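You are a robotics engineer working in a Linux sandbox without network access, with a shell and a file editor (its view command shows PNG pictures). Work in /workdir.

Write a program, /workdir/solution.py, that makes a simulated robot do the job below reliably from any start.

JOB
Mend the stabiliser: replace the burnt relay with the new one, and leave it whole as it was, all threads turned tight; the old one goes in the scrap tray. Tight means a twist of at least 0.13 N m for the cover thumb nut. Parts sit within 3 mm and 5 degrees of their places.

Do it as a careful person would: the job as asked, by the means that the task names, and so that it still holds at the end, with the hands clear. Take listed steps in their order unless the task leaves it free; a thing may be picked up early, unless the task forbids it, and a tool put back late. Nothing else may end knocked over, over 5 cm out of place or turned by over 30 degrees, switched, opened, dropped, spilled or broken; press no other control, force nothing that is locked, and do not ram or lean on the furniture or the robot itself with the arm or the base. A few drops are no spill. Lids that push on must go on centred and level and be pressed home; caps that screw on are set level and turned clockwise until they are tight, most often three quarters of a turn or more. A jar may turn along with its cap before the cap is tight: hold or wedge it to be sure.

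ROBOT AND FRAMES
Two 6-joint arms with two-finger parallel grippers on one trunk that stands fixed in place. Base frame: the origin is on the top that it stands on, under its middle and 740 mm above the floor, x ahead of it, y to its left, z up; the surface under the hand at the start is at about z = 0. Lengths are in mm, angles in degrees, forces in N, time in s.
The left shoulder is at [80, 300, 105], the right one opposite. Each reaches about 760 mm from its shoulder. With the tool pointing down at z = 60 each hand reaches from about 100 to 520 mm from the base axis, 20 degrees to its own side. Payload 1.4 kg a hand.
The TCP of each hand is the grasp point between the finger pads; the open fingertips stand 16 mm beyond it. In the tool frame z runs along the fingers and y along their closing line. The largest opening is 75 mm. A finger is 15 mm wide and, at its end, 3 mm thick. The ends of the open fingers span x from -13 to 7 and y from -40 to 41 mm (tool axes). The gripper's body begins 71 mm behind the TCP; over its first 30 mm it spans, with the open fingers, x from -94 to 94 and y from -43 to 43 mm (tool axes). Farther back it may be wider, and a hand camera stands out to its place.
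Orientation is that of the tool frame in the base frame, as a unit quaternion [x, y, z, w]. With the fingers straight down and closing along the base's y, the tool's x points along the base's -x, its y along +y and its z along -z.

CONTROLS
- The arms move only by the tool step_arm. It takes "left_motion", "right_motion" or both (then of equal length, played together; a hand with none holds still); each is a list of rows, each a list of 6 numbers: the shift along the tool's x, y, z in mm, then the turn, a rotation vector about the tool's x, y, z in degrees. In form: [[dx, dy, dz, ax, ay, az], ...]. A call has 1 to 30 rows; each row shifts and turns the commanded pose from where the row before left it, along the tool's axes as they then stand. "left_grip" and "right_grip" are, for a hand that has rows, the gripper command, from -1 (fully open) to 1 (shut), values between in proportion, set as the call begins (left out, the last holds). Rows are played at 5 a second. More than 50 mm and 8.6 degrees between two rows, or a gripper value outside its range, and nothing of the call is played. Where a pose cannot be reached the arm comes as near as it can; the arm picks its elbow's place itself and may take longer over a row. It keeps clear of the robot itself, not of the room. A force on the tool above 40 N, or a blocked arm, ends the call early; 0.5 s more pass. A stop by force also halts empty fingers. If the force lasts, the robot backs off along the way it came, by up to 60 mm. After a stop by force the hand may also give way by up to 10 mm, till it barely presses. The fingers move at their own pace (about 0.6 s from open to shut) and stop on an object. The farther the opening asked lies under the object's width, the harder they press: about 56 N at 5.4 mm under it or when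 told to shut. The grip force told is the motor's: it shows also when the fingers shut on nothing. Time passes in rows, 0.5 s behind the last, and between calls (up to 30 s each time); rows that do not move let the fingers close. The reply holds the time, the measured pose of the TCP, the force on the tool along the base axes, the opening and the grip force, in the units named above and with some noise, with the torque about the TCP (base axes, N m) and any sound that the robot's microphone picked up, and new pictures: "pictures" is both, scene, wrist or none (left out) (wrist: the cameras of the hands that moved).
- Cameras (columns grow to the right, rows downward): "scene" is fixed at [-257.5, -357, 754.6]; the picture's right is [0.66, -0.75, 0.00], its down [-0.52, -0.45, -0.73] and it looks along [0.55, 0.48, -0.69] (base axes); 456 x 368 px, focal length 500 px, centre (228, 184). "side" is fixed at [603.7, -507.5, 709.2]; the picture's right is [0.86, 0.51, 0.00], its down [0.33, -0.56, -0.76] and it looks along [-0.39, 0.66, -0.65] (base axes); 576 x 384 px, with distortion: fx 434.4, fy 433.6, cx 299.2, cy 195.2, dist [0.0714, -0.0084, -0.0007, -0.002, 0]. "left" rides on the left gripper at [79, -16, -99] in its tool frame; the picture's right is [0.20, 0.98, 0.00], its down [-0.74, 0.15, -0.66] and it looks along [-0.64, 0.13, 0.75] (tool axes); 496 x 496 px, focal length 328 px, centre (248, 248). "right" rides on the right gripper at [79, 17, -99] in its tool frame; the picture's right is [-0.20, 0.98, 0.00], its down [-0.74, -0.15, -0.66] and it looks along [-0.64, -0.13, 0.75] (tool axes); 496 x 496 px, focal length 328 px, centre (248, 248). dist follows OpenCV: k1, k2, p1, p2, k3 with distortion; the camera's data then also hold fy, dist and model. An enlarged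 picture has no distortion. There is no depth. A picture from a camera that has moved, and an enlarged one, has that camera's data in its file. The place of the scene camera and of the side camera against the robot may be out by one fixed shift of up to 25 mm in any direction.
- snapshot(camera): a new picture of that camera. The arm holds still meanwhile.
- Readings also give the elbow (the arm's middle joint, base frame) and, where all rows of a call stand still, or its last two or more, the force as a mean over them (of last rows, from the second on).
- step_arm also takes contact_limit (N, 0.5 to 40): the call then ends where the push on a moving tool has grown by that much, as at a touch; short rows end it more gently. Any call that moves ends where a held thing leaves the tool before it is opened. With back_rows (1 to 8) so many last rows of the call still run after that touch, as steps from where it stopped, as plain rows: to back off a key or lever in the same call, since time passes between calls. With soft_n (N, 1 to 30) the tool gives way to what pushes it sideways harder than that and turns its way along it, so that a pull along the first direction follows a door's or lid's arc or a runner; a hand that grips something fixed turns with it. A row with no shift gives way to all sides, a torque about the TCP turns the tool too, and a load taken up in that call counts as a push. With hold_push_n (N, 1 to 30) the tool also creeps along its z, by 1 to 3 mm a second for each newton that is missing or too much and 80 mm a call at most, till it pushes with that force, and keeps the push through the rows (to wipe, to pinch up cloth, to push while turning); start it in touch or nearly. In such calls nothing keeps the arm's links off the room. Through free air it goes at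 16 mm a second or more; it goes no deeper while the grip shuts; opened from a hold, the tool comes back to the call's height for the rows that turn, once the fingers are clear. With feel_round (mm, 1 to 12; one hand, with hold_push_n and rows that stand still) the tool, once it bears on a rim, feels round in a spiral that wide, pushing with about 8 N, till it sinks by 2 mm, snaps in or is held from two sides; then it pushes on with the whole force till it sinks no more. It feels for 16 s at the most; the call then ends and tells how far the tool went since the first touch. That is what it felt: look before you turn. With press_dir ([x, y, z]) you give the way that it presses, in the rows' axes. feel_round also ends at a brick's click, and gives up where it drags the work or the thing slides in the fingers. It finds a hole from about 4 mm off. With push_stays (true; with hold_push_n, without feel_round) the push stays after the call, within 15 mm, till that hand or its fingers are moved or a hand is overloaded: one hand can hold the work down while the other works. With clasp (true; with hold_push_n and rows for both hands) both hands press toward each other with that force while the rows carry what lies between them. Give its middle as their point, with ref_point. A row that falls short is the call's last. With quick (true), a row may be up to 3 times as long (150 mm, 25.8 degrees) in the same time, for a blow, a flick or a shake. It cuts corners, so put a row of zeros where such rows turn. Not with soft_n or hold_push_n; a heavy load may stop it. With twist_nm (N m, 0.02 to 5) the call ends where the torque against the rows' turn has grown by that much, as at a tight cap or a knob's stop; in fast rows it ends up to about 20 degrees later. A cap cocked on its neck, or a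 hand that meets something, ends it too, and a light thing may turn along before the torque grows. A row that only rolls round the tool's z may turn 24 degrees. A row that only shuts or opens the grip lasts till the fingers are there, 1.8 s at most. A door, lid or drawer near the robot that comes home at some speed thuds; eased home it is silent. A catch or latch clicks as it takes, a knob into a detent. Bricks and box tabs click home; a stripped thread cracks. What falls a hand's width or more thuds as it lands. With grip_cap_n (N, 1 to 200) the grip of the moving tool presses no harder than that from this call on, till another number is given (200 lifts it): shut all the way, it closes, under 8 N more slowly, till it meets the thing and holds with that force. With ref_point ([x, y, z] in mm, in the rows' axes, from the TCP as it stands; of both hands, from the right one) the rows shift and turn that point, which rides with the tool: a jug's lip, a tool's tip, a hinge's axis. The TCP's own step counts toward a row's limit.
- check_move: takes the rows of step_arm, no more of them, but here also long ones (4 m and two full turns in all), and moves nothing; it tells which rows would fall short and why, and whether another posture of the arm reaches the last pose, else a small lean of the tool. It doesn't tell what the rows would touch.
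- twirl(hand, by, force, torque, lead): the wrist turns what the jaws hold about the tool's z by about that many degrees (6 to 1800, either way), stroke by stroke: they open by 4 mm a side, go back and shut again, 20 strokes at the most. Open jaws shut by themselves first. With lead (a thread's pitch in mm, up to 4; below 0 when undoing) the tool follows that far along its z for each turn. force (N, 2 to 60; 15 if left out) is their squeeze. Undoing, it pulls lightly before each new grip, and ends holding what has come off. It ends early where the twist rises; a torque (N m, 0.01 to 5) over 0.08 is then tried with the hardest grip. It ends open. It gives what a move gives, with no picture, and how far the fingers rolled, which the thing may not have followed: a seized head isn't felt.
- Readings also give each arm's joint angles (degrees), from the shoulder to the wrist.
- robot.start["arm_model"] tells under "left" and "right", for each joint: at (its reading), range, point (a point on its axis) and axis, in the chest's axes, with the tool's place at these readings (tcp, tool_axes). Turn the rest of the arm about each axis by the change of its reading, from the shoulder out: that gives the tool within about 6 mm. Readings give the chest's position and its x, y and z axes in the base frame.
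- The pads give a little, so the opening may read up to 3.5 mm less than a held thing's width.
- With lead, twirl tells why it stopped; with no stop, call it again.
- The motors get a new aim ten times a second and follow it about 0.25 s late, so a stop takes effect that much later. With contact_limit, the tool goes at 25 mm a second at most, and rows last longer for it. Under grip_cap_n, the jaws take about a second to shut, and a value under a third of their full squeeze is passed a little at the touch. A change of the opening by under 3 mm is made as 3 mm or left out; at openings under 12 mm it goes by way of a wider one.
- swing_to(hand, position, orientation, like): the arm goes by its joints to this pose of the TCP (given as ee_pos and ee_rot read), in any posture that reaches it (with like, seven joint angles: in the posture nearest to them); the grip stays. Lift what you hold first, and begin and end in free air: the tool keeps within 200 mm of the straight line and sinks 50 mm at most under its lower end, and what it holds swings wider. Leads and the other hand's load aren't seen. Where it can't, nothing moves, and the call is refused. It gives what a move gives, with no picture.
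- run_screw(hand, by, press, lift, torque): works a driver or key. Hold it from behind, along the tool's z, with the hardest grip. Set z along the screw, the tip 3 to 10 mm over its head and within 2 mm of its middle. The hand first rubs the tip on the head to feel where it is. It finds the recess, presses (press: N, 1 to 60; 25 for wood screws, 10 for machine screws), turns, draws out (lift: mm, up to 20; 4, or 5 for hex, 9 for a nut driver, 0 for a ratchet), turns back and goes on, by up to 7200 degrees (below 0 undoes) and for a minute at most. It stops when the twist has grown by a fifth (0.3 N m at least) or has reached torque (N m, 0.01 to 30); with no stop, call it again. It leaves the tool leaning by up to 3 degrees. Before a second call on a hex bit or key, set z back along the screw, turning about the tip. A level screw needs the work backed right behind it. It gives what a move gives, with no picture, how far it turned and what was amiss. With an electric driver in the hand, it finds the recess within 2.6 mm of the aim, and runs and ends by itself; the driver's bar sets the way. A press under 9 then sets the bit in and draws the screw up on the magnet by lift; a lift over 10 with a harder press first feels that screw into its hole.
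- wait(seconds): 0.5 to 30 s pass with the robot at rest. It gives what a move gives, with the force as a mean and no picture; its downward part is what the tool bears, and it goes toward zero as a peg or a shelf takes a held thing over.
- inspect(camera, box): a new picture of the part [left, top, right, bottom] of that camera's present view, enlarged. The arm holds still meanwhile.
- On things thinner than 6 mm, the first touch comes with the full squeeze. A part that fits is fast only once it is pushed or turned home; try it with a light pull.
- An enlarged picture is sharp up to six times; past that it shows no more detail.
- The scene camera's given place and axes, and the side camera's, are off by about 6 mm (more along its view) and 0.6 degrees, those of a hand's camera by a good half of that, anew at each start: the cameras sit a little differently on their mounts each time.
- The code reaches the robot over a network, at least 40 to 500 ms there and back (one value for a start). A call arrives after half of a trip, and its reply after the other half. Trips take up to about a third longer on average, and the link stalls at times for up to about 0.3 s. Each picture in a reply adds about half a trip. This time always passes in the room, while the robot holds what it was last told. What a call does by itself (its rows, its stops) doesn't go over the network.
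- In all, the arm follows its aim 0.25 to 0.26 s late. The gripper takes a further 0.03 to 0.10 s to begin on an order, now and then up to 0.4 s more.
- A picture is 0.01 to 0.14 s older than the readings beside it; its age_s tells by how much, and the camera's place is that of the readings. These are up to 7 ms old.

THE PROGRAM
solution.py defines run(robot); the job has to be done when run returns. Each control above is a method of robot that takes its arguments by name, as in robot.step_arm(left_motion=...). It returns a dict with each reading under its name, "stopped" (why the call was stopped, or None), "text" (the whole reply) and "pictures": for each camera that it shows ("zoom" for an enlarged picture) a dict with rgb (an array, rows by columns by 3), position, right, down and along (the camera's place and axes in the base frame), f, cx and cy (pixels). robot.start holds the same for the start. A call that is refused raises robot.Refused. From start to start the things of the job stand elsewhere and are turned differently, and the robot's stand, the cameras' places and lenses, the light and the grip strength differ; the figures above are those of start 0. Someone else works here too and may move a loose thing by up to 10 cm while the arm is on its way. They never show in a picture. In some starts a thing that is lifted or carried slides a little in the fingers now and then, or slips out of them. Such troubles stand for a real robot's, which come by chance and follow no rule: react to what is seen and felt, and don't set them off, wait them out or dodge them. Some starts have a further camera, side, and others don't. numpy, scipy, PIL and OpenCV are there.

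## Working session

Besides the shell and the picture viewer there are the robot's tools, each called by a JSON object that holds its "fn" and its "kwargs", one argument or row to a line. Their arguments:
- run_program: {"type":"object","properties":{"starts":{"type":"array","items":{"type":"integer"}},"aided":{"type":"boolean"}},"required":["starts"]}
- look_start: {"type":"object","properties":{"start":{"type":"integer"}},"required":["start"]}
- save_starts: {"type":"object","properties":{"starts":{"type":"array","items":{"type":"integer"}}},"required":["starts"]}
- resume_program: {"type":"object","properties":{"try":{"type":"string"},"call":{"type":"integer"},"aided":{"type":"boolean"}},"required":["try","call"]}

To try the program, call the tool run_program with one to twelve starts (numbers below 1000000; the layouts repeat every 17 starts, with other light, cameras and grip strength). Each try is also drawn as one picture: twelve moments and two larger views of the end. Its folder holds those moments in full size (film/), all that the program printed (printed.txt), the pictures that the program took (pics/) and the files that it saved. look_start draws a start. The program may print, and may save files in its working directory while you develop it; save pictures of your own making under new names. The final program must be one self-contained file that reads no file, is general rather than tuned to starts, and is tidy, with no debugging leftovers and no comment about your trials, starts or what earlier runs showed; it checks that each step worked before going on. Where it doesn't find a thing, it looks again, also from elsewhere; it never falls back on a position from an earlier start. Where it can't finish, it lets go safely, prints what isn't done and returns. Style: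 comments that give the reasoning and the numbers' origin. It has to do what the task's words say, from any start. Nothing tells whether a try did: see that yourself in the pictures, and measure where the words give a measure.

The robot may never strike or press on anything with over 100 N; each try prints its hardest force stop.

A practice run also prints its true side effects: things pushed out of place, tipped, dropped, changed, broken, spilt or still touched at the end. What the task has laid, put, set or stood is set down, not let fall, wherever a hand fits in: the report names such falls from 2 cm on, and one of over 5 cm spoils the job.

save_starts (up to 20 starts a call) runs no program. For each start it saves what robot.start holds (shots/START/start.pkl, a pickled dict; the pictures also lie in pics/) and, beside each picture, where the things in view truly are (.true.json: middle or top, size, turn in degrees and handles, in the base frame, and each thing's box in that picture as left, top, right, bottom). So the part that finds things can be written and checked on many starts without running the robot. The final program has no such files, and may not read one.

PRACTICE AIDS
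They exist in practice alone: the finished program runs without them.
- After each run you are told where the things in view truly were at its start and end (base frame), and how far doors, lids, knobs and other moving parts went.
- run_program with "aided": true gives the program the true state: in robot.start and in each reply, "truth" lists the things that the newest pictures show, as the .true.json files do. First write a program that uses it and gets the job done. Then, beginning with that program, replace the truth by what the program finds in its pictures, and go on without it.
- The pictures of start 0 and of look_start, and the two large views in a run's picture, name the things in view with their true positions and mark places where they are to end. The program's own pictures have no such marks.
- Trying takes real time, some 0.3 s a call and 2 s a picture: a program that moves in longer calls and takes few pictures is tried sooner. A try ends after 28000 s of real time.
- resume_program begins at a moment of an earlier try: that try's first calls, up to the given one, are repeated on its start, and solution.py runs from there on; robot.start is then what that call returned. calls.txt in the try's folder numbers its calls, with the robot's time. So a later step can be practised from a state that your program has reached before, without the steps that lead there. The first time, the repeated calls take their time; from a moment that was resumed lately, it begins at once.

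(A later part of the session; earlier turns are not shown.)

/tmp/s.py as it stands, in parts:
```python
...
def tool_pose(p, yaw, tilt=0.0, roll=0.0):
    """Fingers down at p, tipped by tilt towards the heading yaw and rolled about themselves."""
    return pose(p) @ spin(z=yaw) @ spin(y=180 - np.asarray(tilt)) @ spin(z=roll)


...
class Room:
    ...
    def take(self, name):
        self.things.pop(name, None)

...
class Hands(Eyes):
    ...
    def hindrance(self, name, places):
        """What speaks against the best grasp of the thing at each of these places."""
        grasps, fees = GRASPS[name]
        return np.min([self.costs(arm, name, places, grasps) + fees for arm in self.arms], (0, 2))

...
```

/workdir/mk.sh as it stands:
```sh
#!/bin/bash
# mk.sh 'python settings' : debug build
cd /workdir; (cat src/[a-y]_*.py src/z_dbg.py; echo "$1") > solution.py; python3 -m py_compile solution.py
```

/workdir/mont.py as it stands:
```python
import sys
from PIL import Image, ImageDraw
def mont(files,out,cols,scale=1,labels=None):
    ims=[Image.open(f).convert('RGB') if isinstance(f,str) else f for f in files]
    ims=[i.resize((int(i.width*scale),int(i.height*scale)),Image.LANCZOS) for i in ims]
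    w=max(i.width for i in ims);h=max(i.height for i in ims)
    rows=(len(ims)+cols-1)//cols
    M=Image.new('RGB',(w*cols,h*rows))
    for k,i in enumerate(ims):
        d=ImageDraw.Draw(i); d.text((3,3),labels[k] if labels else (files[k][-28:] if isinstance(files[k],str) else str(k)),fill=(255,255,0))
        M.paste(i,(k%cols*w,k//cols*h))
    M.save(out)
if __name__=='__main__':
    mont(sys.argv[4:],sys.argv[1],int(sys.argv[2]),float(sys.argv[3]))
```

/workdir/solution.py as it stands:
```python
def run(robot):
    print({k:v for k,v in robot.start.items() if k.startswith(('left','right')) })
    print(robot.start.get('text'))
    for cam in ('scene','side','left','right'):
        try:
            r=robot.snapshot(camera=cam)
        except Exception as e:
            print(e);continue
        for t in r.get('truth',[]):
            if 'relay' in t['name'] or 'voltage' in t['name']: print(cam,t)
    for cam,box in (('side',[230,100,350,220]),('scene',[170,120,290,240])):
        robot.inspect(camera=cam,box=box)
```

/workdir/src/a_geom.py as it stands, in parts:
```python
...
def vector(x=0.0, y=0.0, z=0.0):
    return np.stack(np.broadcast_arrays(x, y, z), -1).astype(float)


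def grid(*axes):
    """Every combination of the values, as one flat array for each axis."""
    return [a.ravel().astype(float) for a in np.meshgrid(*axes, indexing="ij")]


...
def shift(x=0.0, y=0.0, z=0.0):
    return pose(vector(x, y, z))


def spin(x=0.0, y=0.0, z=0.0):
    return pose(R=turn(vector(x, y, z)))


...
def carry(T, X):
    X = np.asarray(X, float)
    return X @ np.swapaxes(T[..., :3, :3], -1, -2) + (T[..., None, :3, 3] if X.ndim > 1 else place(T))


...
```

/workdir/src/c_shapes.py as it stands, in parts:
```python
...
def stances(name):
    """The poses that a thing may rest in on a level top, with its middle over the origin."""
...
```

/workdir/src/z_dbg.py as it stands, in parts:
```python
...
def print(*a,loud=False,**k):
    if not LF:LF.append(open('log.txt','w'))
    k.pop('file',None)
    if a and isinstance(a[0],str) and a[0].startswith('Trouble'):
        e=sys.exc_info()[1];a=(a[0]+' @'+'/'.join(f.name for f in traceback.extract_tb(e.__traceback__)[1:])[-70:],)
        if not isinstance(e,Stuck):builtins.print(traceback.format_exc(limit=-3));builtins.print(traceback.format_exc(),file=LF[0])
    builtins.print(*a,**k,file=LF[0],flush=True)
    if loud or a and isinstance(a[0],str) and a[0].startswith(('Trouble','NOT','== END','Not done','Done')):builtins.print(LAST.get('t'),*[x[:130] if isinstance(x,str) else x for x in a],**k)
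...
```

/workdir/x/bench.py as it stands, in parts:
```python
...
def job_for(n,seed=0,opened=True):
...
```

```bash
cd /workdir && grep -n inspect runs/052_start139/calls.txt | sed -n '/^3[89][0-9]/,$p' | head -20; cat runs/052_start139/pics/535_zoom.json; cat src/b_vision.py
```

```text
397:397 583.6 s inspect
398:398 583.9 s inspect
401:401 589.6 s inspect
409:409 595.8 s inspect
418:418 612.8 s inspect
419:419 613.0 s inspect
424:424 617.0 s inspect
425:425 617.2 s inspect
447:447 636.4 s inspect
448:448 636.7 s inspect
471:471 656.2 s inspect
472:472 656.4 s inspect
490:490 672.1 s inspect
491:491 672.3 s inspect
535:535 725.4 s inspect
543:543 736.2 s inspect
547:547 742.3 s inspect
548:548 742.6 s inspect
550:550 743.2 s inspect
556:556 752.4 s inspect
{"position": [300.1, -13.5, 247.5], "right": [0.245, -0.9657, 0.0862], "down": [-0.79, -0.1474, 0.5951], "along": [-0.5619, -0.2139, -0.7991], "f": 654.1, "cx": 268.9, "cy": 306.8, "age_s": 0.117}
# ------------------------------------------------------- pictures and edges

class View:
    """A picture with its pinhole camera; T takes camera axes to the base frame."""

    def __init__(self, picture):
        self.rgb = cv2.GaussianBlur(picture["rgb"].astype(np.float32), (0, 0), 0.6)
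        self.h, self.w = self.rgb.shape[:2]
        self.f = picture["f"]
        # The given centre counts from the picture's corner, numpy from the first pixel's middle.
        self.c = np.array([picture["cx"], picture["cy"]]) - 0.5
        if picture.get("dist") is not None:
            K = np.array([[self.f, 0, self.c[0]], [0, picture.get("fy", self.f), self.c[1]], [0, 0, 1]])
            square = K.copy()
            square[1, 1] = self.f
            self.rgb = cv2.undistort(self.rgb, K, np.array(picture["dist"], float), None, square)
        axes = np.array([picture["right"], picture["down"], picture["along"]], float).T
        self.T = pose(picture["position"], Rotation.from_matrix(axes).as_matrix())
        self.hidden = np.zeros((self.h, self.w), np.uint8)

    def pixel(self, Xc):
        return Xc[..., :2] / np.maximum(Xc[..., 2:], 1e-3) * self.f + self.c

    def project(self, X):
        return self.pixel(carry(inv(self.T), X))

    def shows(self, uv, margin=2):
        u, v = uv[..., 0], uv[..., 1]
        ok = (u > margin) & (v > margin) & (u < self.w - 1 - margin) & (v < self.h - 1 - margin)
        return ok & (self.hidden[np.clip(v, 0, self.h - 1).astype(int), np.clip(u, 0, self.w - 1).astype(int)] == 0)

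    def hide(self, X):
        """Marks what lies within the outline of the points X, or within a third of a degree of it."""
        outline = cv2.convexHull(np.int32(np.clip(self.project(X), -5000, 5000)))
        cv2.fillConvexPoly(self.hidden, outline, 1)
        cv2.polylines(self.hidden, [outline], True, 1, 2 * int(self.f / 164) + 1)

    def colour(self, uv):
        uv = np.asarray(uv, np.float32)
        flat = uv.reshape(-1, uv.shape[-2], 2) if uv.ndim > 2 else uv.reshape(-1, 1, 2)
        out = cv2.remap(self.rgb, flat[..., 0], flat[..., 1], cv2.INTER_LINEAR, borderMode=cv2.BORDER_REPLICATE)
        return out.reshape(uv.shape[:-1] + (3,))


# What an edge's inner side has more of than its outer side, as weights on the logarithms of red,
# green and blue. Ratios of colours don't change with the light's strength or the camera's cast.
ANY = (0.0, 0.0, 0.0)
BLUE = (-0.9, 0.0, 0.9)
YELLOW = (0.7, 0.2, -0.9)
RED = (1.2, -1.2, 0.0)
DARK = (-0.4, -0.4, -0.4)
LIGHT = (0.4, 0.4, 0.4)
WHITE = (-0.3, 0.0, 1.0)


def edge(points, tangents, inward, cue=ANY, weight=1.0):
    """Edge samples as rows: place, direction, a way to the inner side, colour cue, weight."""
    n = len(points)
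    columns = [points, unit(tangents), unit(inward), cue]
    return np.c_[tuple(np.broadcast_to(c, (n, 3)) for c in columns) + (np.full(n, weight),)]


def line(a, b, inward=EZ, cue=ANY, weight=1.0, step=4.0):
    a, b = np.asarray(a, float), np.asarray(b, float)
    n = max(2, int(norm(b - a) / step))
    return edge(a + np.outer((np.arange(n) + 0.5) / n, b - a), b - a, inward, cue, weight)


def frame(low, high, z, cue, step):
    """A level rectangle."""
    points = vector(*np.array([low, (high[0], low[1]), high, (low[0], high[1])]).T, z)
    return np.vstack([line(a, b, np.cross(EZ, b - a), cue, 1, step) for a, b in zip(points, np.roll(points, -1, 0))])


def ring(centre, radius, cue=ANY, weight=1.0, n=24):
    """A level circle."""
    out = bearing(np.arange(n) * 360 / n)
    return edge(centre + radius * out, np.cross(EZ, out), -out, cue, weight)


def rod(eye, centre, radius, low, high, cue=ANY, weight=1.0, step=3.0):
    """The two outlines of an upright cylinder."""
    gap = np.r_[eye[:2] - centre[:2], 0]
    angle = np.degrees(np.arccos(min(1.0, radius / max(norm(gap), 1e-6))))
    sides = [bearing(heading(gap) + s * angle) for s in (-1, 1)]
    foot = np.r_[centre[:2], 0]
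    return np.vstack([line(foot + radius * s + low * EZ, foot + radius * s + high * EZ, -s, cue, weight, step)
                      for s in sides])


def block(eye, low, high, cue, step):
    """The edges of a box that show from eye: outlines with the cue, and creases, which are
    fainter, with none and with less weight."""
    corner = np.array([low, high], float)
    faces = [(a, s) for a in range(3) for s in (0, 1)]
    seen = {(a, s): (eye[a] - corner[s, a]) * (2 * s - 1) > 0 for a, s in faces}
    rows = [np.zeros((0, 13))]
    for f in faces:
        for g in faces:
            if f[0] < g[0] and (seen[f] or seen[g]):
                ends = corner.copy()
                ends[:, f[0]], ends[:, g[0]] = corner[f[1], f[0]], corner[g[1], g[0]]
                inward = np.eye(3)[f[0]] * (1 - 2 * f[1]) + np.eye(3)[g[0]] * (1 - 2 * g[1])
                rows.append(line(*ends, inward, *(ANY, 0.4) if seen[f] == seen[g] else (cue, 1), step))
    return np.vstack(rows)


def drum(centre, radius, low, high):
    """Points around both ends of an upright cylinder."""
    angle, z = grid(np.arange(0, 360, 10), (low, high))
    return centre + radius * bearing(angle) + vector(z=z)


def outline(eye, points, cue=ANY, weight=1.0, step=4.0):
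    """The outline, as seen from eye, of the convex body that has these corners."""
    middle = points.mean(0)
    flat = (points - eye) @ np.linalg.svd((middle - eye)[None])[2].T
    loop = points[cv2.convexHull(np.float32(1000 * flat[:, 1:] / flat[:, :1]), returnPoints=False).ravel()]
    sides = np.roll(loop, -1, 0) - loop
    run = np.r_[0, np.cumsum(norm(sides, axis=1))]
    at = np.arange(step / 2, run[-1], step)
    k = np.searchsorted(run, at) - 1
    samples = loop[k] + unit(sides[k]) * (at - run[k])[:, None]
    return edge(samples, sides[k], middle - samples, cue, weight)


def blocked(points, eye, boxes):
    """Which of the points have one of the boxes (low, high) in their line of sight."""
    d = eye - points[:, None]
    d = np.where(abs(d) < 1e-9, 1e-9, d)
    low, high = np.array(boxes, float).transpose(1, 0, 2)
    a, b = (low + 0.2 - points[:, None]) / d, (high - 0.2 - points[:, None]) / d
    enter, leave = np.minimum(a, b).max(2), np.maximum(a, b).min(2)
    return ((enter < leave) & (leave > 0) & (enter < 1)).any(1)


def unhidden(edges, eye, *boxes):
    return edges[~blocked(edges[:, :3], eye, boxes)]


def apart(edges, eye, *boxes):
    """The samples that have none of the boxes before them or behind them."""
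    edges = unhidden(edges, eye, *boxes)
    return unhidden(edges, 2 * edges[:, None, :3] - eye, *boxes)


def edge_profiles(view, T, edges, reach):
    """For an object at T in camera axes: how much each sample's surroundings look like its edge,
    up to reach pixels to either side, and how the sample moves with a screw of the object."""
    X = carry(T, edges[:, :3])
    uv = view.pixel(X)
    along = view.pixel(X + 0.01 * edges[:, 3:6] @ T[:3, :3].T) - uv
    # An edge that runs away from the camera counts for as much of its length as shows.
    shown = np.minimum(norm(along, axis=1) * X[:, 2] / (0.01 * view.f), 1)
    keep = (X[:, 2] > 20) & view.shows(uv) & (shown > 0.2)
    edges, X, uv, along, shown = edges[keep], X[keep], uv[keep], unit(along[keep]), shown[keep]
    if not len(edges):
        return None
    normal = along[:, ::-1] * [1, -1]
    inward = view.pixel(X + 0.01 * edges[:, 6:9] @ T[:3, :3].T) - uv
    normal *= np.where((normal * inward).sum(1) < 0, -1, 1)[:, None]
    at = uv[:, None] + np.arange(-reach - 1, reach + 2)[None, :, None] * normal[:, None]
    strip = sum(view.colour(at + k * along[:, None]) for k in (-1.5, 0, 1.5)) / 3
    slope = (strip[:, 2:] - strip[:, :-2]) / 2
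    # Adding 12 grey levels keeps the grain of dark parts from counting as contrast.
    contrast = slope / (ndimage.uniform_filter1d(strip, 7, axis=1)[:, 1:-1] + 12)
    cue = edges[:, None, 9:12]
    score = np.where(cue.any(2), (contrast * cue).sum(2), np.sqrt((contrast ** 2).mean(2)))
    score = np.maximum(score, 0) * view.shows(at[:, 1:-1], 1)
    g = np.c_[normal, -(normal * X[:, :2]).sum(1) / X[:, 2]] * (view.f / X[:, 2:]) @ T[:3, :3]
    J = np.c_[g, np.cross(edges[:, :3], g) * np.pi / 180]
    return score, norm(slope, axis=2), J, edges[:, 12] * shown, uv, normal


def edge_offsets(score, steep, gate):
    """The best edge near each sample: its offset in pixels and how far it can be trusted."""
    n, width = score.shape
    rows, offsets = np.arange(n), np.arange(width) - width // 2
    strength = score / (score + 0.05)
    peak = np.zeros_like(score, bool)
    peak[:, 2:-2] = (score[:, 2:-2] >= score[:, 1:-3]) & (score[:, 2:-2] > score[:, 3:-1])
    merit = peak * strength * np.exp(-0.5 * (offsets / gate) ** 2)
    k = np.clip(merit.argmax(1), 2, width - 3)
    trust = np.where((merit.max(1) > 0) & (score[rows, k] > 0.012), strength[rows, k], 0.0)
    # The place comes from the plain slope, which doesn't lean to the darker side as contrast does.
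    k = k - 1 + np.stack([steep[rows, k + i] for i in (-1, 0, 1)], 1).argmax(1)
    a, b, c = (steep[rows, k + i] for i in (-1, 0, 1))
    return offsets[k] + np.clip(0.5 * (a - c) / np.minimum(a - 2 * b + c, -1e-6), -0.7, 0.7), trust


class Fit:
    """An object's pose T, the weight of its edge samples that are in sight (count), the share of
    that which was found (quality), and the covariance of a screw applied in the object's own axes."""

    def __init__(self, T, count=0.0, quality=0.0, cov=None):
        self.T, self.count, self.quality, self.cov = T, count, quality, cov
        # A few samples may well lie on other things' edges, and a third of many do so by chance.
        self.merit = quality * min(1.0, count / 35) ** 0.5
        self.evidence = count * (quality - 0.35)


def fit_edges(views, shape, T, spread, search=True):
    """Moves the pose T until the edges shape(eye) lie on edges in the views.
    spread holds the pose's uncertainty: six standard deviations, or their covariance."""
    spread = np.asarray(spread, float)
    cov = np.diag(spread ** 2) if spread.ndim == 1 else spread
    root = np.linalg.cholesky(cov + 1e-8 * np.eye(6))
    start = T

    def gather(reach):
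        parts = []
        for view in views:
            local = inv(view.T) @ T
            parts.append(edge_profiles(view, local, shape(inv(local)[:3, 3]), reach))
        parts = [p for p in parts if p is not None]
        return [np.concatenate(c) for c in zip(*parts)] if parts else None

    found = gather(6)
    if found is None:
        return Fit(T)
    if search:
        # The offsets are nearly linear in the screw, so thousands of poses can be scored by
        # looking up profiles taken once. The profiles get sharper as the swarm contracts.
        rng = np.random.default_rng(0)
        reach = int(np.clip(3 * np.median(norm(found[2] @ root, axis=1)) + 6, 8, 110))
        score, _, J, weight = gather(reach)[:4]
        strength, A, rows = score / (score + 0.05), J @ root, np.arange(len(J))[:, None]
        swarm = rng.normal(size=(3000, 6)) * 1.2
        for blur in np.geomspace(max(reach / 9, 1.5), 1.0, 9):
            ramp = np.exp(-0.5 * (np.arange(-int(3 * blur), int(3 * blur) + 1) / blur) ** 2)
            near = np.exp(ndimage.grey_dilation(np.log(strength + 1e-3), structure=np.log(ramp)[None]))
            near[:, [0, -1]] = 0.15
            index = np.clip(np.rint(A @ swarm.T) + reach, 0, 2 * reach).astype(int)
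            merit = weight @ near[rows, index] / weight.sum() - 0.003 * (swarm ** 2).sum(1)
            elite = swarm[np.argsort(-merit)[:40]]
            jitter = np.linalg.cholesky(inv(A.T @ A / len(A) / (0.55 * blur) ** 2 + 4 * np.eye(6)))
            swarm = np.vstack([elite, np.repeat(elite, 30, 0) + rng.normal(size=(1200, 6)) @ jitter.T])
        T = T @ screw(root @ elite[0])
    for gate in (4.0, 3.0, 2.0, 1.5, 1.5):
        found = gather(10)
        if found is None:
            return Fit(T)
        score, steep, J, weight = found[:4]
        offset, trust = edge_offsets(score, steep, gate)
        prior, step = inv(root @ root.T), np.zeros(6)
        for _ in range(5):
            # Neighbouring samples err alike, so each counts as if it were good to 1 pixel only.
            w = weight * trust / (1 + ((offset - J @ step) / (0.4 * gate)) ** 2) ** 2
            H = J.T @ (w[:, None] * J) + prior
            step = np.linalg.solve(H, J.T @ (w * offset) - prior @ unscrew(inv(start) @ T))
        T = T @ screw(step)
    # A sample counts as found within 1.2 pixels, or within the 0.4 mm that the shapes are good to.
    good = (trust > 0) & (abs(offset - J @ step) < np.maximum(1.2, 0.4 * norm(J[:, :3], axis=1)))
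    return Fit(T, weight.sum(), weight[good].sum() / weight.sum(), inv(H))
```

```bash
cd /workdir && ./mk.sh '
RESUME=("053_start139",8);TRIES=1;STOP=9
_ff=Arm.follow
def follow(s,p):
    r=_ff(s,p)
    if "lower" in stack():
        t=s.robot.snapshot(camera="scene") if 0 else None
        print("      step",place(s.T@inv(s.grasp))-place(GOAL[0]),between((s.T@inv(s.grasp))[:3,2],EZ).round(1),s.force,s.q)
    return r
Arm.follow=follow
GOAL=[None]
_lo=Arm.lower
def lower(s,T,*a):
    GOAL[0]=T@inv(s.grasp);r=_lo(s,T,*a)
    s.robot.snapshot(camera="scene");print("      truth",tr("new relay"),"believed",middle("new relay",s.T@inv(s.grasp)),"grasp",unscrew(s.grasp))
    return r
Arm.lower=lower
def plug(s):
    arm=s.arms[0];name="new relay"
    s.hold(arm,name,tool_pose(34*EZ,0,0))
    best=min((tool_pose(34*EZ,y,0) for y in (0,90,180,270)),key=lambda g:norm(rotvec(inv(s.home(name)@g)@arm.T)))
    s.hold(arm,name,best);print(unscrew(inv(s.home(name)@best)@arm.T))
    goal=s.insert(arm,"chassis",s.places[name]);s.check_hold(arm)
    print("after",unscrew(inv(goal)@arm.T@inv(arm.grasp)))
Job.plug=plug
'
```

```text
(no output)
```

{"fn": "resume_program", "kwargs": {
  "try": "052_start139",
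  "call": 417,
  "aided": true
}}

```text
start 139: the program ran to its end; ended at 645 s after 42 calls; force stops 0; side effects: wj relay is still touched; picture: runs/055_start139/film.png
truly, at the start (base frame, mm): stabiliser cover middle [253.0, 10.0, 99.0], turned -90.0 degrees; new relay middle [355.0, 173.0, 18.0], turned 133.0 degrees; cover thumb nut middle [289.0, -62.0, 129.0], turned -90.0 degrees; cover thumb nut middle [217.0, 82.0, 129.0], turned -90.0 degrees; scrap top [238.0, -220.0, 4.0], turned -90.0 degrees; scrap tray middle [238.0, -220.0, 13.0], turned -90.0 degrees; relay holder middle [223.0, 210.0, 10.0], turned -90.0 degrees; leaflet middle [571.0, 52.0, 133.0], turned -110.0 degrees; voltage stabiliser middle [253.0, 10.0, 67.0], turned -90.0 degrees
truly, at the end (base frame, mm): stabiliser cover middle [496.0, -499.0, 53.0], turned 180.0 degrees; new relay middle [241.0, -36.0, 91.0], turned -90.0 degrees; cover thumb nut middle [399.0, -250.0, 7.0], turned -56.0 degrees; cover thumb nut middle [449.0, 299.0, 7.0], turned 79.0 degrees; burnt relay middle [238.0, -215.0, 22.0], turned -179.0 degrees; scrap top [238.0, -218.0, 4.0], turned -90.0 degrees; voltage stabiliser middle [253.0, 10.0, 67.0], turned -90.0 degrees; scrap tray middle [238.0, -218.0, 13.0], turned -90.0 degrees; relay holder middle [223.0, 208.0, 10.0], turned -90.0 degrees; leaflet middle [571.0, 52.0, 133.0], turned -110.0 degrees
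644.3 == END call 393 t 644.3 real 41
```

```bash
cd /workdir && cut -c1-200 runs/055_start139/log.txt
```

```text
== 8 plug the new relay in call 351 t 612.7 real 0
[ -1.4  -1.2 -52.2   0.1  -0.5   0. ]
   [0] plug/insert/carry_over/check_hold new relay 0.46 75 [-0.2 -0.2 -0.3  0.  -0.1 -0.1]
   [1] plug/insert/carry_over/check_hold new relay 0.94 76 [-1.5 -0.2 -2.5  0.1  2.2 -0.1]
   [2] plug/insert/confirm chassis 0.81 192 [0.  1.2 0.6 0.  0.  0.2]
   [3] plug/insert/check_hold new relay 0.92 76 [ 0.1  0.1  0.   0.1 -0.  -0.1]
   [4] plug/insert/check_hold new relay 0.92 76 [ 0.1  0.1  0.   0.1 -0.  -0.1]
   [5] plug/insert/confirm chassis 0.76 163 [0.2 0.7 0.8 0.2 0.  0. ]
      step [ 0.1  0.4 27.1] 0.4 [ 2.3 -4.4  1.3] [  69.2   17.3   82.2   76.8   89.9 -108.4]
      step [-0.4  1.5 23.8] 0.6 [ 0.7 -3.4  0. ] [  69.2   17.2   83.1   76.1   89.8 -108.4]
      step [ 0.3 -0.1 20.6] 0.3 [-0.1 -0.2 -0.7] [  69.2   17.2   83.8   75.1   89.8 -108. ]
      step [ 0.4 -0.1 18.8] 0.1 [ 1.5 -6.1  1.4] [  69.1   17.1   84.3   74.6   89.6 -108.2]
      step [ 0.2  0.4 15.1] 0.1 [ 0.7 -2.9 -0.1] [  69.1   17.1   85.1   73.8   89.6 -108.3]
      step [-0.1  0.3 12.4] 0.2 [-0.3  0.9 -2. ] [  69.1   17.1   85.6   73.4   89.5 -108.5]
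      step [ 0.1 -0.3 12.5] 0.1 [-0.6  1.2 -0.6] [  69.2   17.1   85.7   73.2   89.6 -108.4]
      step [ 0.2 -1.1 11.7] 0.2 [ 1.4 -3.6  3. ] [  69.2   17.1   85.9   72.9   89.6 -108.4]
      step [ 0.4 -0.8 11.6] 0.3 [ 1.3 -4.6  4.1] [  69.1   16.9   86.2   72.7   89.5 -108.5]
      step [ 0.6 -0.1 11.4] 0.3 [-1.8  1.4  1.4] [  69.    16.9   86.2   72.6   89.5 -108.4]
      step [ 0.3 -0.5 11.2] 0.3 [ 1.1 -1.9  6. ] [  69.2   16.9   86.3   72.6   89.5 -108.4]
      step [ 0.1 -0.6 11. ] 0.3 [-0.5 -0.3  5.8] [  69.2   16.9   86.3   72.6   89.5 -108.4]
      step [ 0.1 -0.5 10.8] 0.1 [-1.4  2.5  5.4] [  69.2   17.    86.3   72.5   89.5 -108.2]
      step [-0.5 -0.8 10.8] 0.3 [-1.4  1.8  7.1] [  69.4   17.    86.3   72.5   89.7 -108.1]
      step [ 0.4 -0.1 10.4] 0.2 [-0.9  3.4  5.8] [  69.2   17.1   86.2   72.6   89.6 -108.2]
   lower plug/insert/lower (8.5, 12, 14) [-1.8 -0.7 -0.2] [ 0.9 -0.9 11.5] [-1.5  4.1 -2.4]
      truth ([240.0, -37.0, 93.0], -90.0, 2) believed [242.  -35.9 102.4] grasp [  0.1   0.2  36.5 179.8   0.2   3.4]
   [6] plug/insert/check_hold new relay 0.93 76 [-0.  0. -0.  0.  0. -0.]
   [7] plug/insert/check_hold new relay 0.93 76 [-0.  0. -0.  0.  0. -0.]
   [8] plug/insert/confirm chassis 0.78 164 [0.7 0.1 0.5 0.2 0.1 0.1]
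      step [-1.  -0.5 29.8] 0.3 [-2.6  5.4 -1.8] [  69.    17.    81.9   76.8   89.3 -108.6]
      step [-0.5 -1.  26.3] 0.3 [-4.5  6.5 -3.9] [  69.    17.6   81.8   76.7   89.4 -108.5]
      step [ 0.4 -3.6 23.8] 0.3 [ 1.1 -2.6  2.3] [  69.    17.6   82.5   75.5   89.5 -108.3]
      step [-0.2 -0.  18.1] 0.5 [ 0.8 -1.9  0. ] [  68.9   17.6   83.7   75.1   89.5 -108.5]
      step [-0.3  0.4 15.3] 0.5 [ 0.8 -3.3  1.3] [  69.    17.6   84.4   74.5   89.5 -108.5]
      step [ 1.3 -0.6 12.9] 0.2 [ 0.2 -2.9  0.5] [  68.8   17.6   84.9   73.7   89.4 -108.4]
      step [ 1.2 -0.1  9.8] 0.2 [ 1.7 -4.2  1.6] [  68.8   17.6   85.7   73.    89.4 -108.4]
      step [ 0.8 -0.   9.2] 0.1 [ 1.3 -3.7  2.1] [  68.8   17.1   86.4   72.3   89.4 -108.3]
      step [-0.2 -0.5  8.3] 0.3 [ 1.4 -5.   3.8] [  69.    16.9   86.9   71.8   89.5 -108.1]
   lower plug/insert/lower (8.5, 12, 14) [ 0.4  0.1 -0.2] [-0.3 -0.2  8.3] [ 1.4 -5.   3.8]
      truth ([241.0, -36.0, 91.0], -90.0, 0) believed [242.  -35.7  99. ] grasp [  0.1   0.2  36.5 179.8   0.3   3.4]
   [9] plug/check_hold new relay 0.89 75 [-0.1 -0.   1.  -0.  -0.  -0. ]
   [10] plug/check_hold new relay 0.94 75 [-2.1  0.1 -0.3  0.1  1.  -0.1]
after [-0.3 -0.5  9.3 -0.5 -0.2  0.2]
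== END call 393 t 644.3 real 41
```

```bash
cd /workdir && P=runs/052_start139/pics; ls $P | grep png | tail -50 | tr '\n' ' '; python3 mont.py v/a.png 4 0.8 $P/{581,590,594,595,597,603,604,607}_zoom.png
```

```text
440_zoom.png 444_zoom.png 452_zoom.png 461_zoom.png 462_zoom.png 467_zoom.png 468_zoom.png 491_zoom.png 492_zoom.png 516_zoom.png 517_zoom.png 535_zoom.png 536_zoom.png 581_zoom.png 589_scene.png 590_zoom.png 594_zoom.png 595_zoom.png 596_scene.png 597_zoom.png 603_zoom.png 604_zoom.png 605_zoom.png 607_zoom.png 608_zoom.png 609_zoom.png 615_scene.png 616_zoom.png 619_zoom.png 620_zoom.png 621_zoom.png 623_zoom.png 624_zoom.png 625_zoom.png 630_scene.png 631_zoom.png 634_zoom.png 635_zoom.png 636_zoom.png 638_zoom.png 639_zoom.png 640_zoom.png 646_scene.png 647_zoom.png 650_zoom.png 651_zoom.png 652_zoom.png 654_zoom.png 655_zoom.png 656_zoom.png 
```

View /workdir/v/a.png

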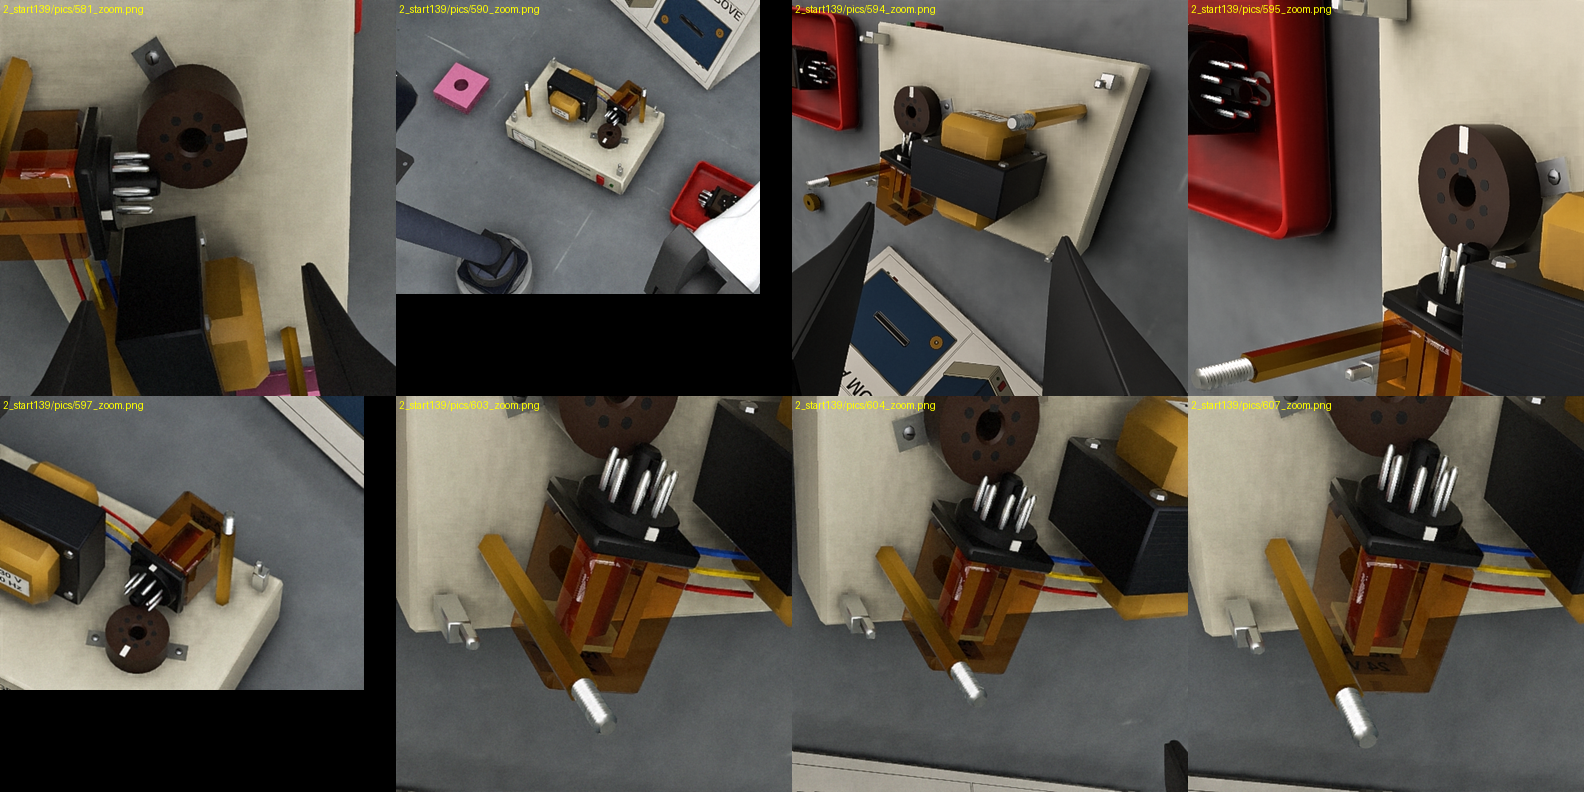

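```bash
cd /workdir && cat x/bench.py; cat x/b5.py; cat x/c5.py; cat src/e_room.py; sed -n 110,218p src/c_shapes.py
```

```text
from dev import *
import pickle,json,time
def job_for(n,seed=0,opened=True):
    S=pickle.load(open(f'shots/{n}/start.pkl','rb'))
    class R: start=S
    j=Job(R);r=np.random.default_rng(seed);t={}
    for f in glob.glob(f'shots/{n}/pics/*.true.json'):
        for x in json.load(open(f))['things']:t[x['name']]=x
    P=lambda k,dy=90:shift(*t[k]['centre'][:2])@spin(z=t[k]['yaw']+dy)
    j.put('chassis',P('voltage stabiliser'))
    j.put('tray',P('scrap tray'));j.put('holder',P('relay holder') if 'relay holder' in t else j.room['chassis']@shift(-30,200))
    j.put_leaflet(P('leaflet')@shift(-94)@LEAFLET_LEAN,6)
    REL={0:(359,175,20),1:(7,127,-131),2:(22,-100,-1),3:(355,173,133),4:(314,220,80),5:(327,178,161),6:(44,100,-78),7:(229,220,128),8:(329,-51,-89),9:(303,280,1),10:(263,338,153),11:(109,83,164),12:(104,117,0),13:(284,257,-14),14:(321,210,156),15:(131,231,-5),16:(94,168,178)}[n]
    j.put('new relay',shift(*REL[:2])@spin(z=REL[2]-90)@stances('new relay')[0])
    j.surveyed=True
    for a in j.arms:
        if seed:a.set_errors(r.normal(size=11)*[0.5, 0.5, 0.5, 2, 1.5, 2.5, 1.2, 1.2, 1.2, 0.25, 0.4])
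        a.q=a.solve(a.facing(a.base + 190 * bearing(a.mirror * 18) + 230 * EZ, 22))[0];a.read=a.forward(a.q)
    if opened:
        for k in('cover',*NUTS):j.fitted.discard(k);j.room.take(k)
        j.places['new relay']=SEAT
    return j,t
def gs(g):return f'b{between(g[:3,2],-EZ):.0f} {place(g).round()}'
exec(open('x/bench.py').read())
import time,sys
from multiprocessing import Pool
def one(n):
    o=[f'L{n}'];t0=time.time()
    j,t=job_for(n,n+1,False)
    j.spare_a_place();o.append(f'spared {j.spared[:2]}')
    j,t=job_for(n,n+1)
    try:
        if n>=0:raise Stuck("-")
        a,g,press,f=j.plan_pull();o.append(f'pull {a.side[0]} {gs(g)} f{f:.0f} tray {j.tray_costs(a,g[None])[1].min():.1f} ({time.time()-t0:.0f}s)')
    except Stuck as e:o.append(str(e))
    j.fitted.discard('burnt relay');j.room.take('burnt relay')
    for _ in range(5):
        t0=time.time()
        try:a,g,stop=j.next_move('new relay',j.socket_toll)
        except Stuck as e:o.append(str(e));break
        q=a.solve(j.room['new relay']@g)[0]
        o.append(f'{a.side[0]} {gs(g)} own{a.own_gap(q,50,("arms",)):.0f} -> {None if stop is None else place(stop).round()} ({time.time()-t0:.0f}s)')
        if stop is None:break
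        j.room.put('new relay',stop)
    return ' | '.join(o)
for r in Pool(2).map(one,range(17)):print(r)
exec(open('x/bench.py').read())
from multiprocessing import Pool
def one(a):
    n,seed=a
    j,t=job_for(n,seed);j.fitted.discard('burnt relay');j.room.take('burnt relay');name='new relay'
    t0=time.time();now=j.hindrance(name,j.room[name][None])[0];o=f'L{n} now {now:.1f}'
    P=sorted(j.pushes(name),key=lambda p:p[0])
    for arm in j.arms:
      for c,a,tool,way in [p for p in P if p[1] is arm][:1]:
        o+=f'\n   push {c:.1f} {a.side} {way.round()} tip {carry(tool,16*EZ).round()} z{tool[:3,2].round(2)} x{tool[:3,0].round(2)} there {j.hindrance(name,(pose(way)@j.room[name])[None])[0]:.1f} own {a.own_gap(a.solve(tool)[0],0,("arms",)):.0f} q{a.solve(tool)[0].round()}'
    return o+f' ({time.time()-t0:.0f}s)'
for r in Pool(2).map(one,[(16,s) for s in (17,2,3,4,5,6)]+[(6,1),(15,1)]):print(r)

# --------------------------------------------------------------- obstacles

class Stuck(Exception):
    """A step that can't be finished; the text tells what went wrong."""


class Lost(Stuck):
    """A thing isn't where it was thought to be."""

    def __init__(self, name, why):
        super().__init__(f"the {name} {why}")
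        self.name = name


def beads(a, b, first, last, n):
    """n balls (x, y, z, radius) from a to b, their radius going from first to last."""
    return np.linspace([*a, first], [*b, last], n)


def balls_of(boxes, wanted):
    """Balls of about that radius which together fill the boxes."""
    out = []
    for low, high in boxes:
        extent = np.subtract(high, low)
        radius = min(wanted, extent.min() / 2)
        axes = [np.linspace(a + radius, b - radius, int(np.ceil((b - a - 2 * radius) / (1.5 * wanted))) + 1)
                for a, b in zip(low, high)]
        centres = vector(*grid(*axes))
        out.append(np.c_[centres, np.full(len(centres), 1.25 * radius)])
    return np.vstack(out)


def carry_balls(T, balls):
    centres = carry(T, balls[:, :3])
    return np.concatenate([centres, np.broadcast_to(balls[:, 3:], centres.shape[:-1] + (1,))], -1)


def ball_gap(a, b):
    """The least gap between two sets of balls."""
    A, B = a[..., :3], b[..., :3]
    square = (A ** 2).sum(-1)[..., None] + (B ** 2).sum(-1)[..., None, :] - 2 * A @ np.swapaxes(B, -1, -2)
    return (np.sqrt(np.maximum(square, 0)) - a[..., 3:] - b[..., None, :, 3]).min((-1, -2))


class Room:
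    """What stands on the table, by name: each thing is a pose and some boxes in its own axes.
    While small things may lie anywhere, the table counts as being as high as they are."""

    def __init__(self):
        self.things, self.arms, self.table = {}, [], 0.0

    def __getitem__(self, name):
        return self.things[name][0]

    def __contains__(self, name):
        return name in self.things

    def put(self, name, T, boxes=None):
        self.things[name] = (T, np.array(BOXES[name] if boxes is None else boxes, float))

    def take(self, name):
        self.things.pop(name, None)

    def gap(self, balls, skip=()):
        """The least gap between the balls and any thing; below 0 where they meet."""
        gap = np.full(balls.shape[:-1], np.inf) if "table" in skip else balls[..., 2] - self.table
        for name, (T, boxes) in self.things.items():
            if name not in skip:
                X = carry(inv(T), balls[..., :3])
                for low, high in boxes:
                    x, y, z = (np.maximum(low[k] - X[..., k], X[..., k] - high[k]) for k in range(3))
                    outside = np.sqrt(np.maximum(x, 0) ** 2 + np.maximum(y, 0) ** 2 + np.maximum(z, 0) ** 2)
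                    gap = np.minimum(gap, outside + np.minimum(np.maximum(np.maximum(x, y), z), 0))
        return (gap - balls[..., 3]).min(-1)

    def top(self, points):
        """The points, which lie on the table, raised to the top of whatever stands there."""
        tops = points.copy()
        for name, (T, boxes) in self.things.items():
            if name in BOXES and T[2, 2] > 0.99:
                X = carry(inv(T), points)[..., :2]
                for low, high in boxes:
                    within = ((X > low[:2]) & (X < high[:2])).all(-1)
                    tops[within, 2] = np.maximum(tops[within, 2], T[2, 3] + high[2])
        return tops

    def in_sight(self, points, eye, skip=(), looker=None):
        """Which of the points show from eye past the things and the arms. What the looker's own
        hand hides is marked in its pictures."""
        clear = np.ones(len(points), bool)
        for name, (T, boxes) in self.things.items():
            if name not in skip:
                clear &= ~blocked(carry(inv(T), points), carry(inv(T), eye), boxes)
        for arm in self.arms:
            *links, hand, load = arm.bulk_now()
            balls = np.vstack([*links, load] + [hand] * (arm is not looker))
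            along = unit(points - eye) @ (balls[:, :3] - eye).T
            met = ((balls[:, :3] - eye) ** 2).sum(1) - along ** 2 < balls[:, 3] ** 2
            clear &= ~(met & (along > 0) & (along < norm(points - eye, axis=1)[:, None])).any(1)
        return clear
    "first nut": NUT_BOXES,
    "second nut": NUT_BOXES,
    "new relay": RELAY_BOXES,
    "burnt relay": RELAY_BOXES,
    "holder": [HOLDER_BOX],
    "tray": [((-50, -60, 0), (50, 60, 4)), ((-50, -60, 0), (-46, 60, 25)), ((46, -60, 0), (50, 60, 25)),
             ((-50, -60, 0), (50, -56, 25)), ((-50, 56, 0), (50, 60, 25))],
}
# Colours against the grey table: the logarithms of red over green, of blue over green and of the
# brightness, as their usual values and how far they scatter.
TINTS = {
    "chassis": ((0.05, -0.2, 0.6), (0.1, 0.12, 0.3)),
    "cover": ((-0.42, 0.27, -0.3), (0.17, 0.15, 0.5)),
    "first nut": ((0.24, -1.0, -0.3), (0.15, 0.35, 0.5)),
    "second nut": ((0.24, -1.0, -0.3), (0.15, 0.35, 0.5)),
    "new relay": ((0.55, -0.55, -1.0), (0.33, 0.25, 0.5)),
    "burnt relay": ((0.2, -0.12, -1.0), (0.13, 0.12, 0.4)),
    "holder": ((0.6, 0.22, 0.25), (0.22, 0.13, 0.5)),
    "tray": ((1.4, -0.18, -0.5), (0.35, 0.15, 0.5)),
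}


def middle(name, T):
    return carry(T, np.mean(BOXES[name][0], 0))


def size(name):
    """The radius of a ball around the thing's middle that holds it."""
    points = np.reshape(BOXES[name], (-1, 3))
    return norm(points - np.mean(BOXES[name][0], 0), axis=1).max()


def lowest(name, T):
    """The height of the thing's lowest point."""
    points = [NUT_RIM, NUT_COLLAR] if name in NUTS else [corners(*box) for box in BOXES[name]]
    return carry(T, np.vstack(points))[..., 2].min(-1)


def stances(name):
    """The poses that a thing may rest in on a level top, with its middle over the origin."""
    if "relay" in name:
        lying = spin(z=np.arange(0, 360, 30)) @ shift(z=17.5) @ spin(x=-90) @ shift(z=-RELAY_MIDDLE)
        return np.concatenate([lying, spin(z=[0, 30, 60]) @ shift(z=RELAY_TOP) @ spin(x=180)])
    if name in NUTS:
        on_rim = spin(z=np.arange(0, 360, 30)) @ shift(z=NUT_RADIUS) @ spin(y=90) @ shift(z=-NUT_HEIGHT / 2)
        return np.concatenate([[np.eye(4), shift(z=NUT_HEIGHT) @ spin(y=180)], on_rim])
    alike = {"chassis": 360, "cover": 180, "tray": 180, "holder": 90}[name]
    return spin(z=np.arange(-alike // 2, alike // 2, 22.5)) @ shift(z=-BOXES[name][0][0][2])


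def layings(name):
    """Ways to lay a thing down, as poses in the axes of its first stance; how far it sinks from
    each when let go; and the number of the way that it then lies in."""
    if name in NUTS:
        # A nut drops on either end from a lean of 30 degrees, and on its rim from one of 20.
        wide, narrow = np.array([0, 15, -15, 30, -30]), np.array([90, 100, 110])
        leans = np.r_[wide, narrow, -narrow, 180 + wide]
        T, ends = spin(y=leans) @ shift(z=-NUT_HEIGHT / 2), np.repeat([0, 5, 8, 11], [5, 3, 3, 5])
        return shift(z=-lowest(name, T)) @ T, abs(leans - leans[ends]) / 3, ends
    if "relay" not in name:
        return np.eye(4)[None], np.zeros(1), np.zeros(1, int)
    # A relay may lie on any face. Held from one end, it can't be laid flat; it is leant on the
    # other end, 33 mm from its middle, and sinks on its side.
    lean, face = grid((0, 15, -15, 30, -30, 45, -45, 60), range(0, 360, 90))
    end = np.where(lean < 0, 33, -33)
    T = shift(y=end) @ spin(x=lean - 90) @ spin(z=face) @ shift(z=-RELAY_MIDDLE - end)
    T = shift(z=-lowest(name, T)) @ T
    return inv(stances(name)[0]) @ T, abs(carry(T, RELAY_MIDDLE * EZ)[:, 2] - 17.5), np.zeros(len(T), int)


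# The fingers' outlines as the left hand's camera sees them (the right hand is its mirror image):
# which finger, whether the edge is its back, and the two ends as x, way out from the pad, z.
FINGER_EDGES = (
    (-1, True, (5.48, 2.75, 15.85), (5.47, 7.16, -8.82)),
    (-1, True, (5.77, 6.35, -8.81), (5.7, 24.55, -52.14)),
    (-1, False, (-4.68, -0.91, 15.08), (-57.56, 2.64, -39.87)),
    (1, True, (5.86, 3.3, 12.45), (5.84, 8.75, -17.3)),
    (1, True, (6.08, 9.79, -17.29), (5.66, 22.49, -46.64)),
    (1, False, (-5.57, -0.48, 15.27), (-51.94, 2.43, -35.44)),
    (1, False, (7.16, 0.16, 15.61), (-4.59, 0.13, 15.84)),
)
# Hulls that hide things from the camera: a finger (as above) and the rail that carries both.
FINGER_HULLS = (
    ((7.3, -1, 17.5), (-6, -1, 17.5), (7.3, 3.5, 17.5), (-6, 3.5, 17.5), (7.3, 9, -13), (7.3, -1, -13), (-31, 0, -13)),
    ((7.3, 8, -11), (7.3, -1, -11), (-29, 0, -11), (7.3, 28, -55), (7.3, 0, -55), (-73, 2, -55), (-73, 28, -55)),
)
RAIL_BOX = ((-90, -60, -74), (14, 60, -70))
# Balls (x, y, z, radius) that fill a finger, and the rest of the hand with its camera.
FINGER_BALLS = ((5, 1.5, 14, 2.5), (-3, 1.5, 14, 2.5), (4, 3, 0, 4), (-14, 3, 0, 4.5), (2, 5, -15, 7), (-24, 5, -15, 8),
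                (-1, 8, -32, 11), (-20, 8, -32, 11), (-38, 8, -32, 12), (-6, 12, -54, 17), (-33, 12, -54, 17),
                (-58, 12, -54, 17), (-80, 12, -59, 17))
HAND_BALLS = np.array([(x, y, -86, 24) for x in (-8, -44, -80) for y in (-40, 0, 40)]
                      + [(-44, 0, -125, 42), (84, -16, -106, 25), (50, -14, -116, 15), (15, -10, -126, 15)], float)


def finger_points(points, finger, opening, mirror):
    points = np.array(points, float)
    points[:, 1] = mirror * finger * (points[:, 1] + opening / 2)
    return points


def finger_shape(opening, mirror):
    rows = []
    for finger, back, a, b in FINGER_EDGES:
        a, b = finger_points([a, b], finger, opening, mirror)
        inward = mirror * finger * (-EY if back else EY)
        rows.append(line(a + 0.1 * (b - a), b - 0.1 * (b - a), inward, DARK, 1, 1.5 if b[2] > -20 else 3))
    return np.vstack(rows)
```

```bash
cd /workdir && cat src/[a-y]_*.py > solution.py && cat > x/r1.py <<'EOF'
exec(open('x/bench.py').read())
from multiprocessing import Pool
import solution as SOL
def mk(kinds):
    yaw, slant, kind = grid(range(0, 360, 90), range(-180, 180, 10), range(len(kinds)))
    height, short, fee = np.array(kinds, float)[kind.astype(int)].T
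    return tool_pose(vector(z=height), yaw, slant) @ shift(z=-short), fee
K0=[(29, 5, 0), (16, 5, 2), (26, 13, 2), (26, 22, 4)]
SETS={'now':K0,'+42/13':K0+[(42,13,4)],'+42/22':K0+[(42,22,5)],'+10/22':K0+[(10,22,5)],'all':K0+[(42,13,4),(42,22,5),(10,22,5),(10,13,5)]}
def one(n):
    j,t=job_for(n,n+1);j.fitted.discard('burnt relay');j.room.take('burnt relay');name='new relay';j.room.take(name)
    r=np.random.default_rng(n);P=[]
    C=j.room['chassis']
    while len(P)<40:
        T=C@shift(r.uniform(-58,58),r.uniform(-90,90),46)@spin(z=r.uniform(0,360))@stances(name)[0]
        pts=carry(T,np.vstack([vector(*grid(np.linspace(-17.5,17.5,8),np.linspace(-15,15,5),np.linspace(0,48.6,12))),vector(*grid((-9,0,9),(-9,0,9),(-17,-8)))]))
        if j.room.gap(np.c_[pts,np.zeros(len(pts))])>0:P.append(T)
    P=np.array(P);o={}
    for k,K in SETS.items():
      for op in (50,43):
        GRASPS[name]=mk(K);GRIPS[name]=(34.3,op)
        o[k,op]=np.isfinite(j.hindrance(name,P)).mean()
    return o
R=Pool(2).map(one,[0,1,2,8])
for k in R[0]:print(k,[round(r[k],2) for r in R])
EOF
time python3 -c "exec(open('x/r1.py').read())"; head -20 dev.py
```

```text
('now', 50) [np.float64(0.72), np.float64(0.57), np.float64(0.68), np.float64(0.78)]
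('now', 43) [np.float64(0.75), np.float64(0.72), np.float64(0.68), np.float64(0.88)]
('+42/13', 50) [np.float64(0.82), np.float64(0.62), np.float64(0.7), np.float64(0.82)]
('+42/13', 43) [np.float64(0.88), np.float64(0.78), np.float64(0.72), np.float64(0.88)]
('+42/22', 50) [np.float64(0.9), np.float64(0.65), np.float64(0.82), np.float64(0.85)]
('+42/22', 43) [np.float64(0.9), np.float64(0.78), np.float64(0.82), np.float64(0.9)]
('+10/22', 50) [np.float64(0.72), np.float64(0.78), np.float64(0.68), np.float64(0.8)]
('+10/22', 43) [np.float64(0.78), np.float64(0.88), np.float64(0.7), np.float64(0.88)]
('all', 50) [np.float64(0.9), np.float64(0.85), np.float64(0.82), np.float64(0.88)]
('all', 43) [np.float64(0.9), np.float64(0.95), np.float64(0.82), np.float64(0.9)]
import glob,pickle,sys
from PIL import Image
from mont import mont
exec(''.join(open(f).read() for f in sorted(glob.glob('/workdir/src/[a-y]_*.py'))))
np.set_printoptions(precision=2,suppress=True,linewidth=170)
def show(view,items,sc=1,gamma=.7):
    im=(255*(np.clip(view.rgb,0,255)/255.)**gamma).astype(np.uint8)
    im[(view.hidden>0)&(cv2.erode(view.hidden,np.ones((3,3)))==0)]=(255,0,255)
    if sc!=1: im=cv2.resize(im,None,fx=sc,fy=sc,interpolation=cv2.INTER_CUBIC)
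    for shape,T in items:
        loc=inv(view.T)@T
        f=edge_profiles(view,loc,shape(inv(loc)[:3,3]),8)
        if f is None: continue
        off,tr=edge_offsets(f[0],f[1],1.5)
        for uv,o,t in zip(f[4],off,tr):
            col=(0,255,0) if t>0 and abs(o)<1.2 else (255,0,0)
            cv2.circle(im,tuple(int(x) for x in ((uv+.5)*sc-.5)*16),14,col,-1,cv2.LINE_AA,4)
    return Image.fromarray(im)
def load(r): return pickle.load(open(glob.glob(f'/workdir/runs/{r}*/log.pkl')[0],'rb'))
def keepmask(view,T,edges):
real	0m13.915s
user	0m23.415s
sys	0m2.179s
```

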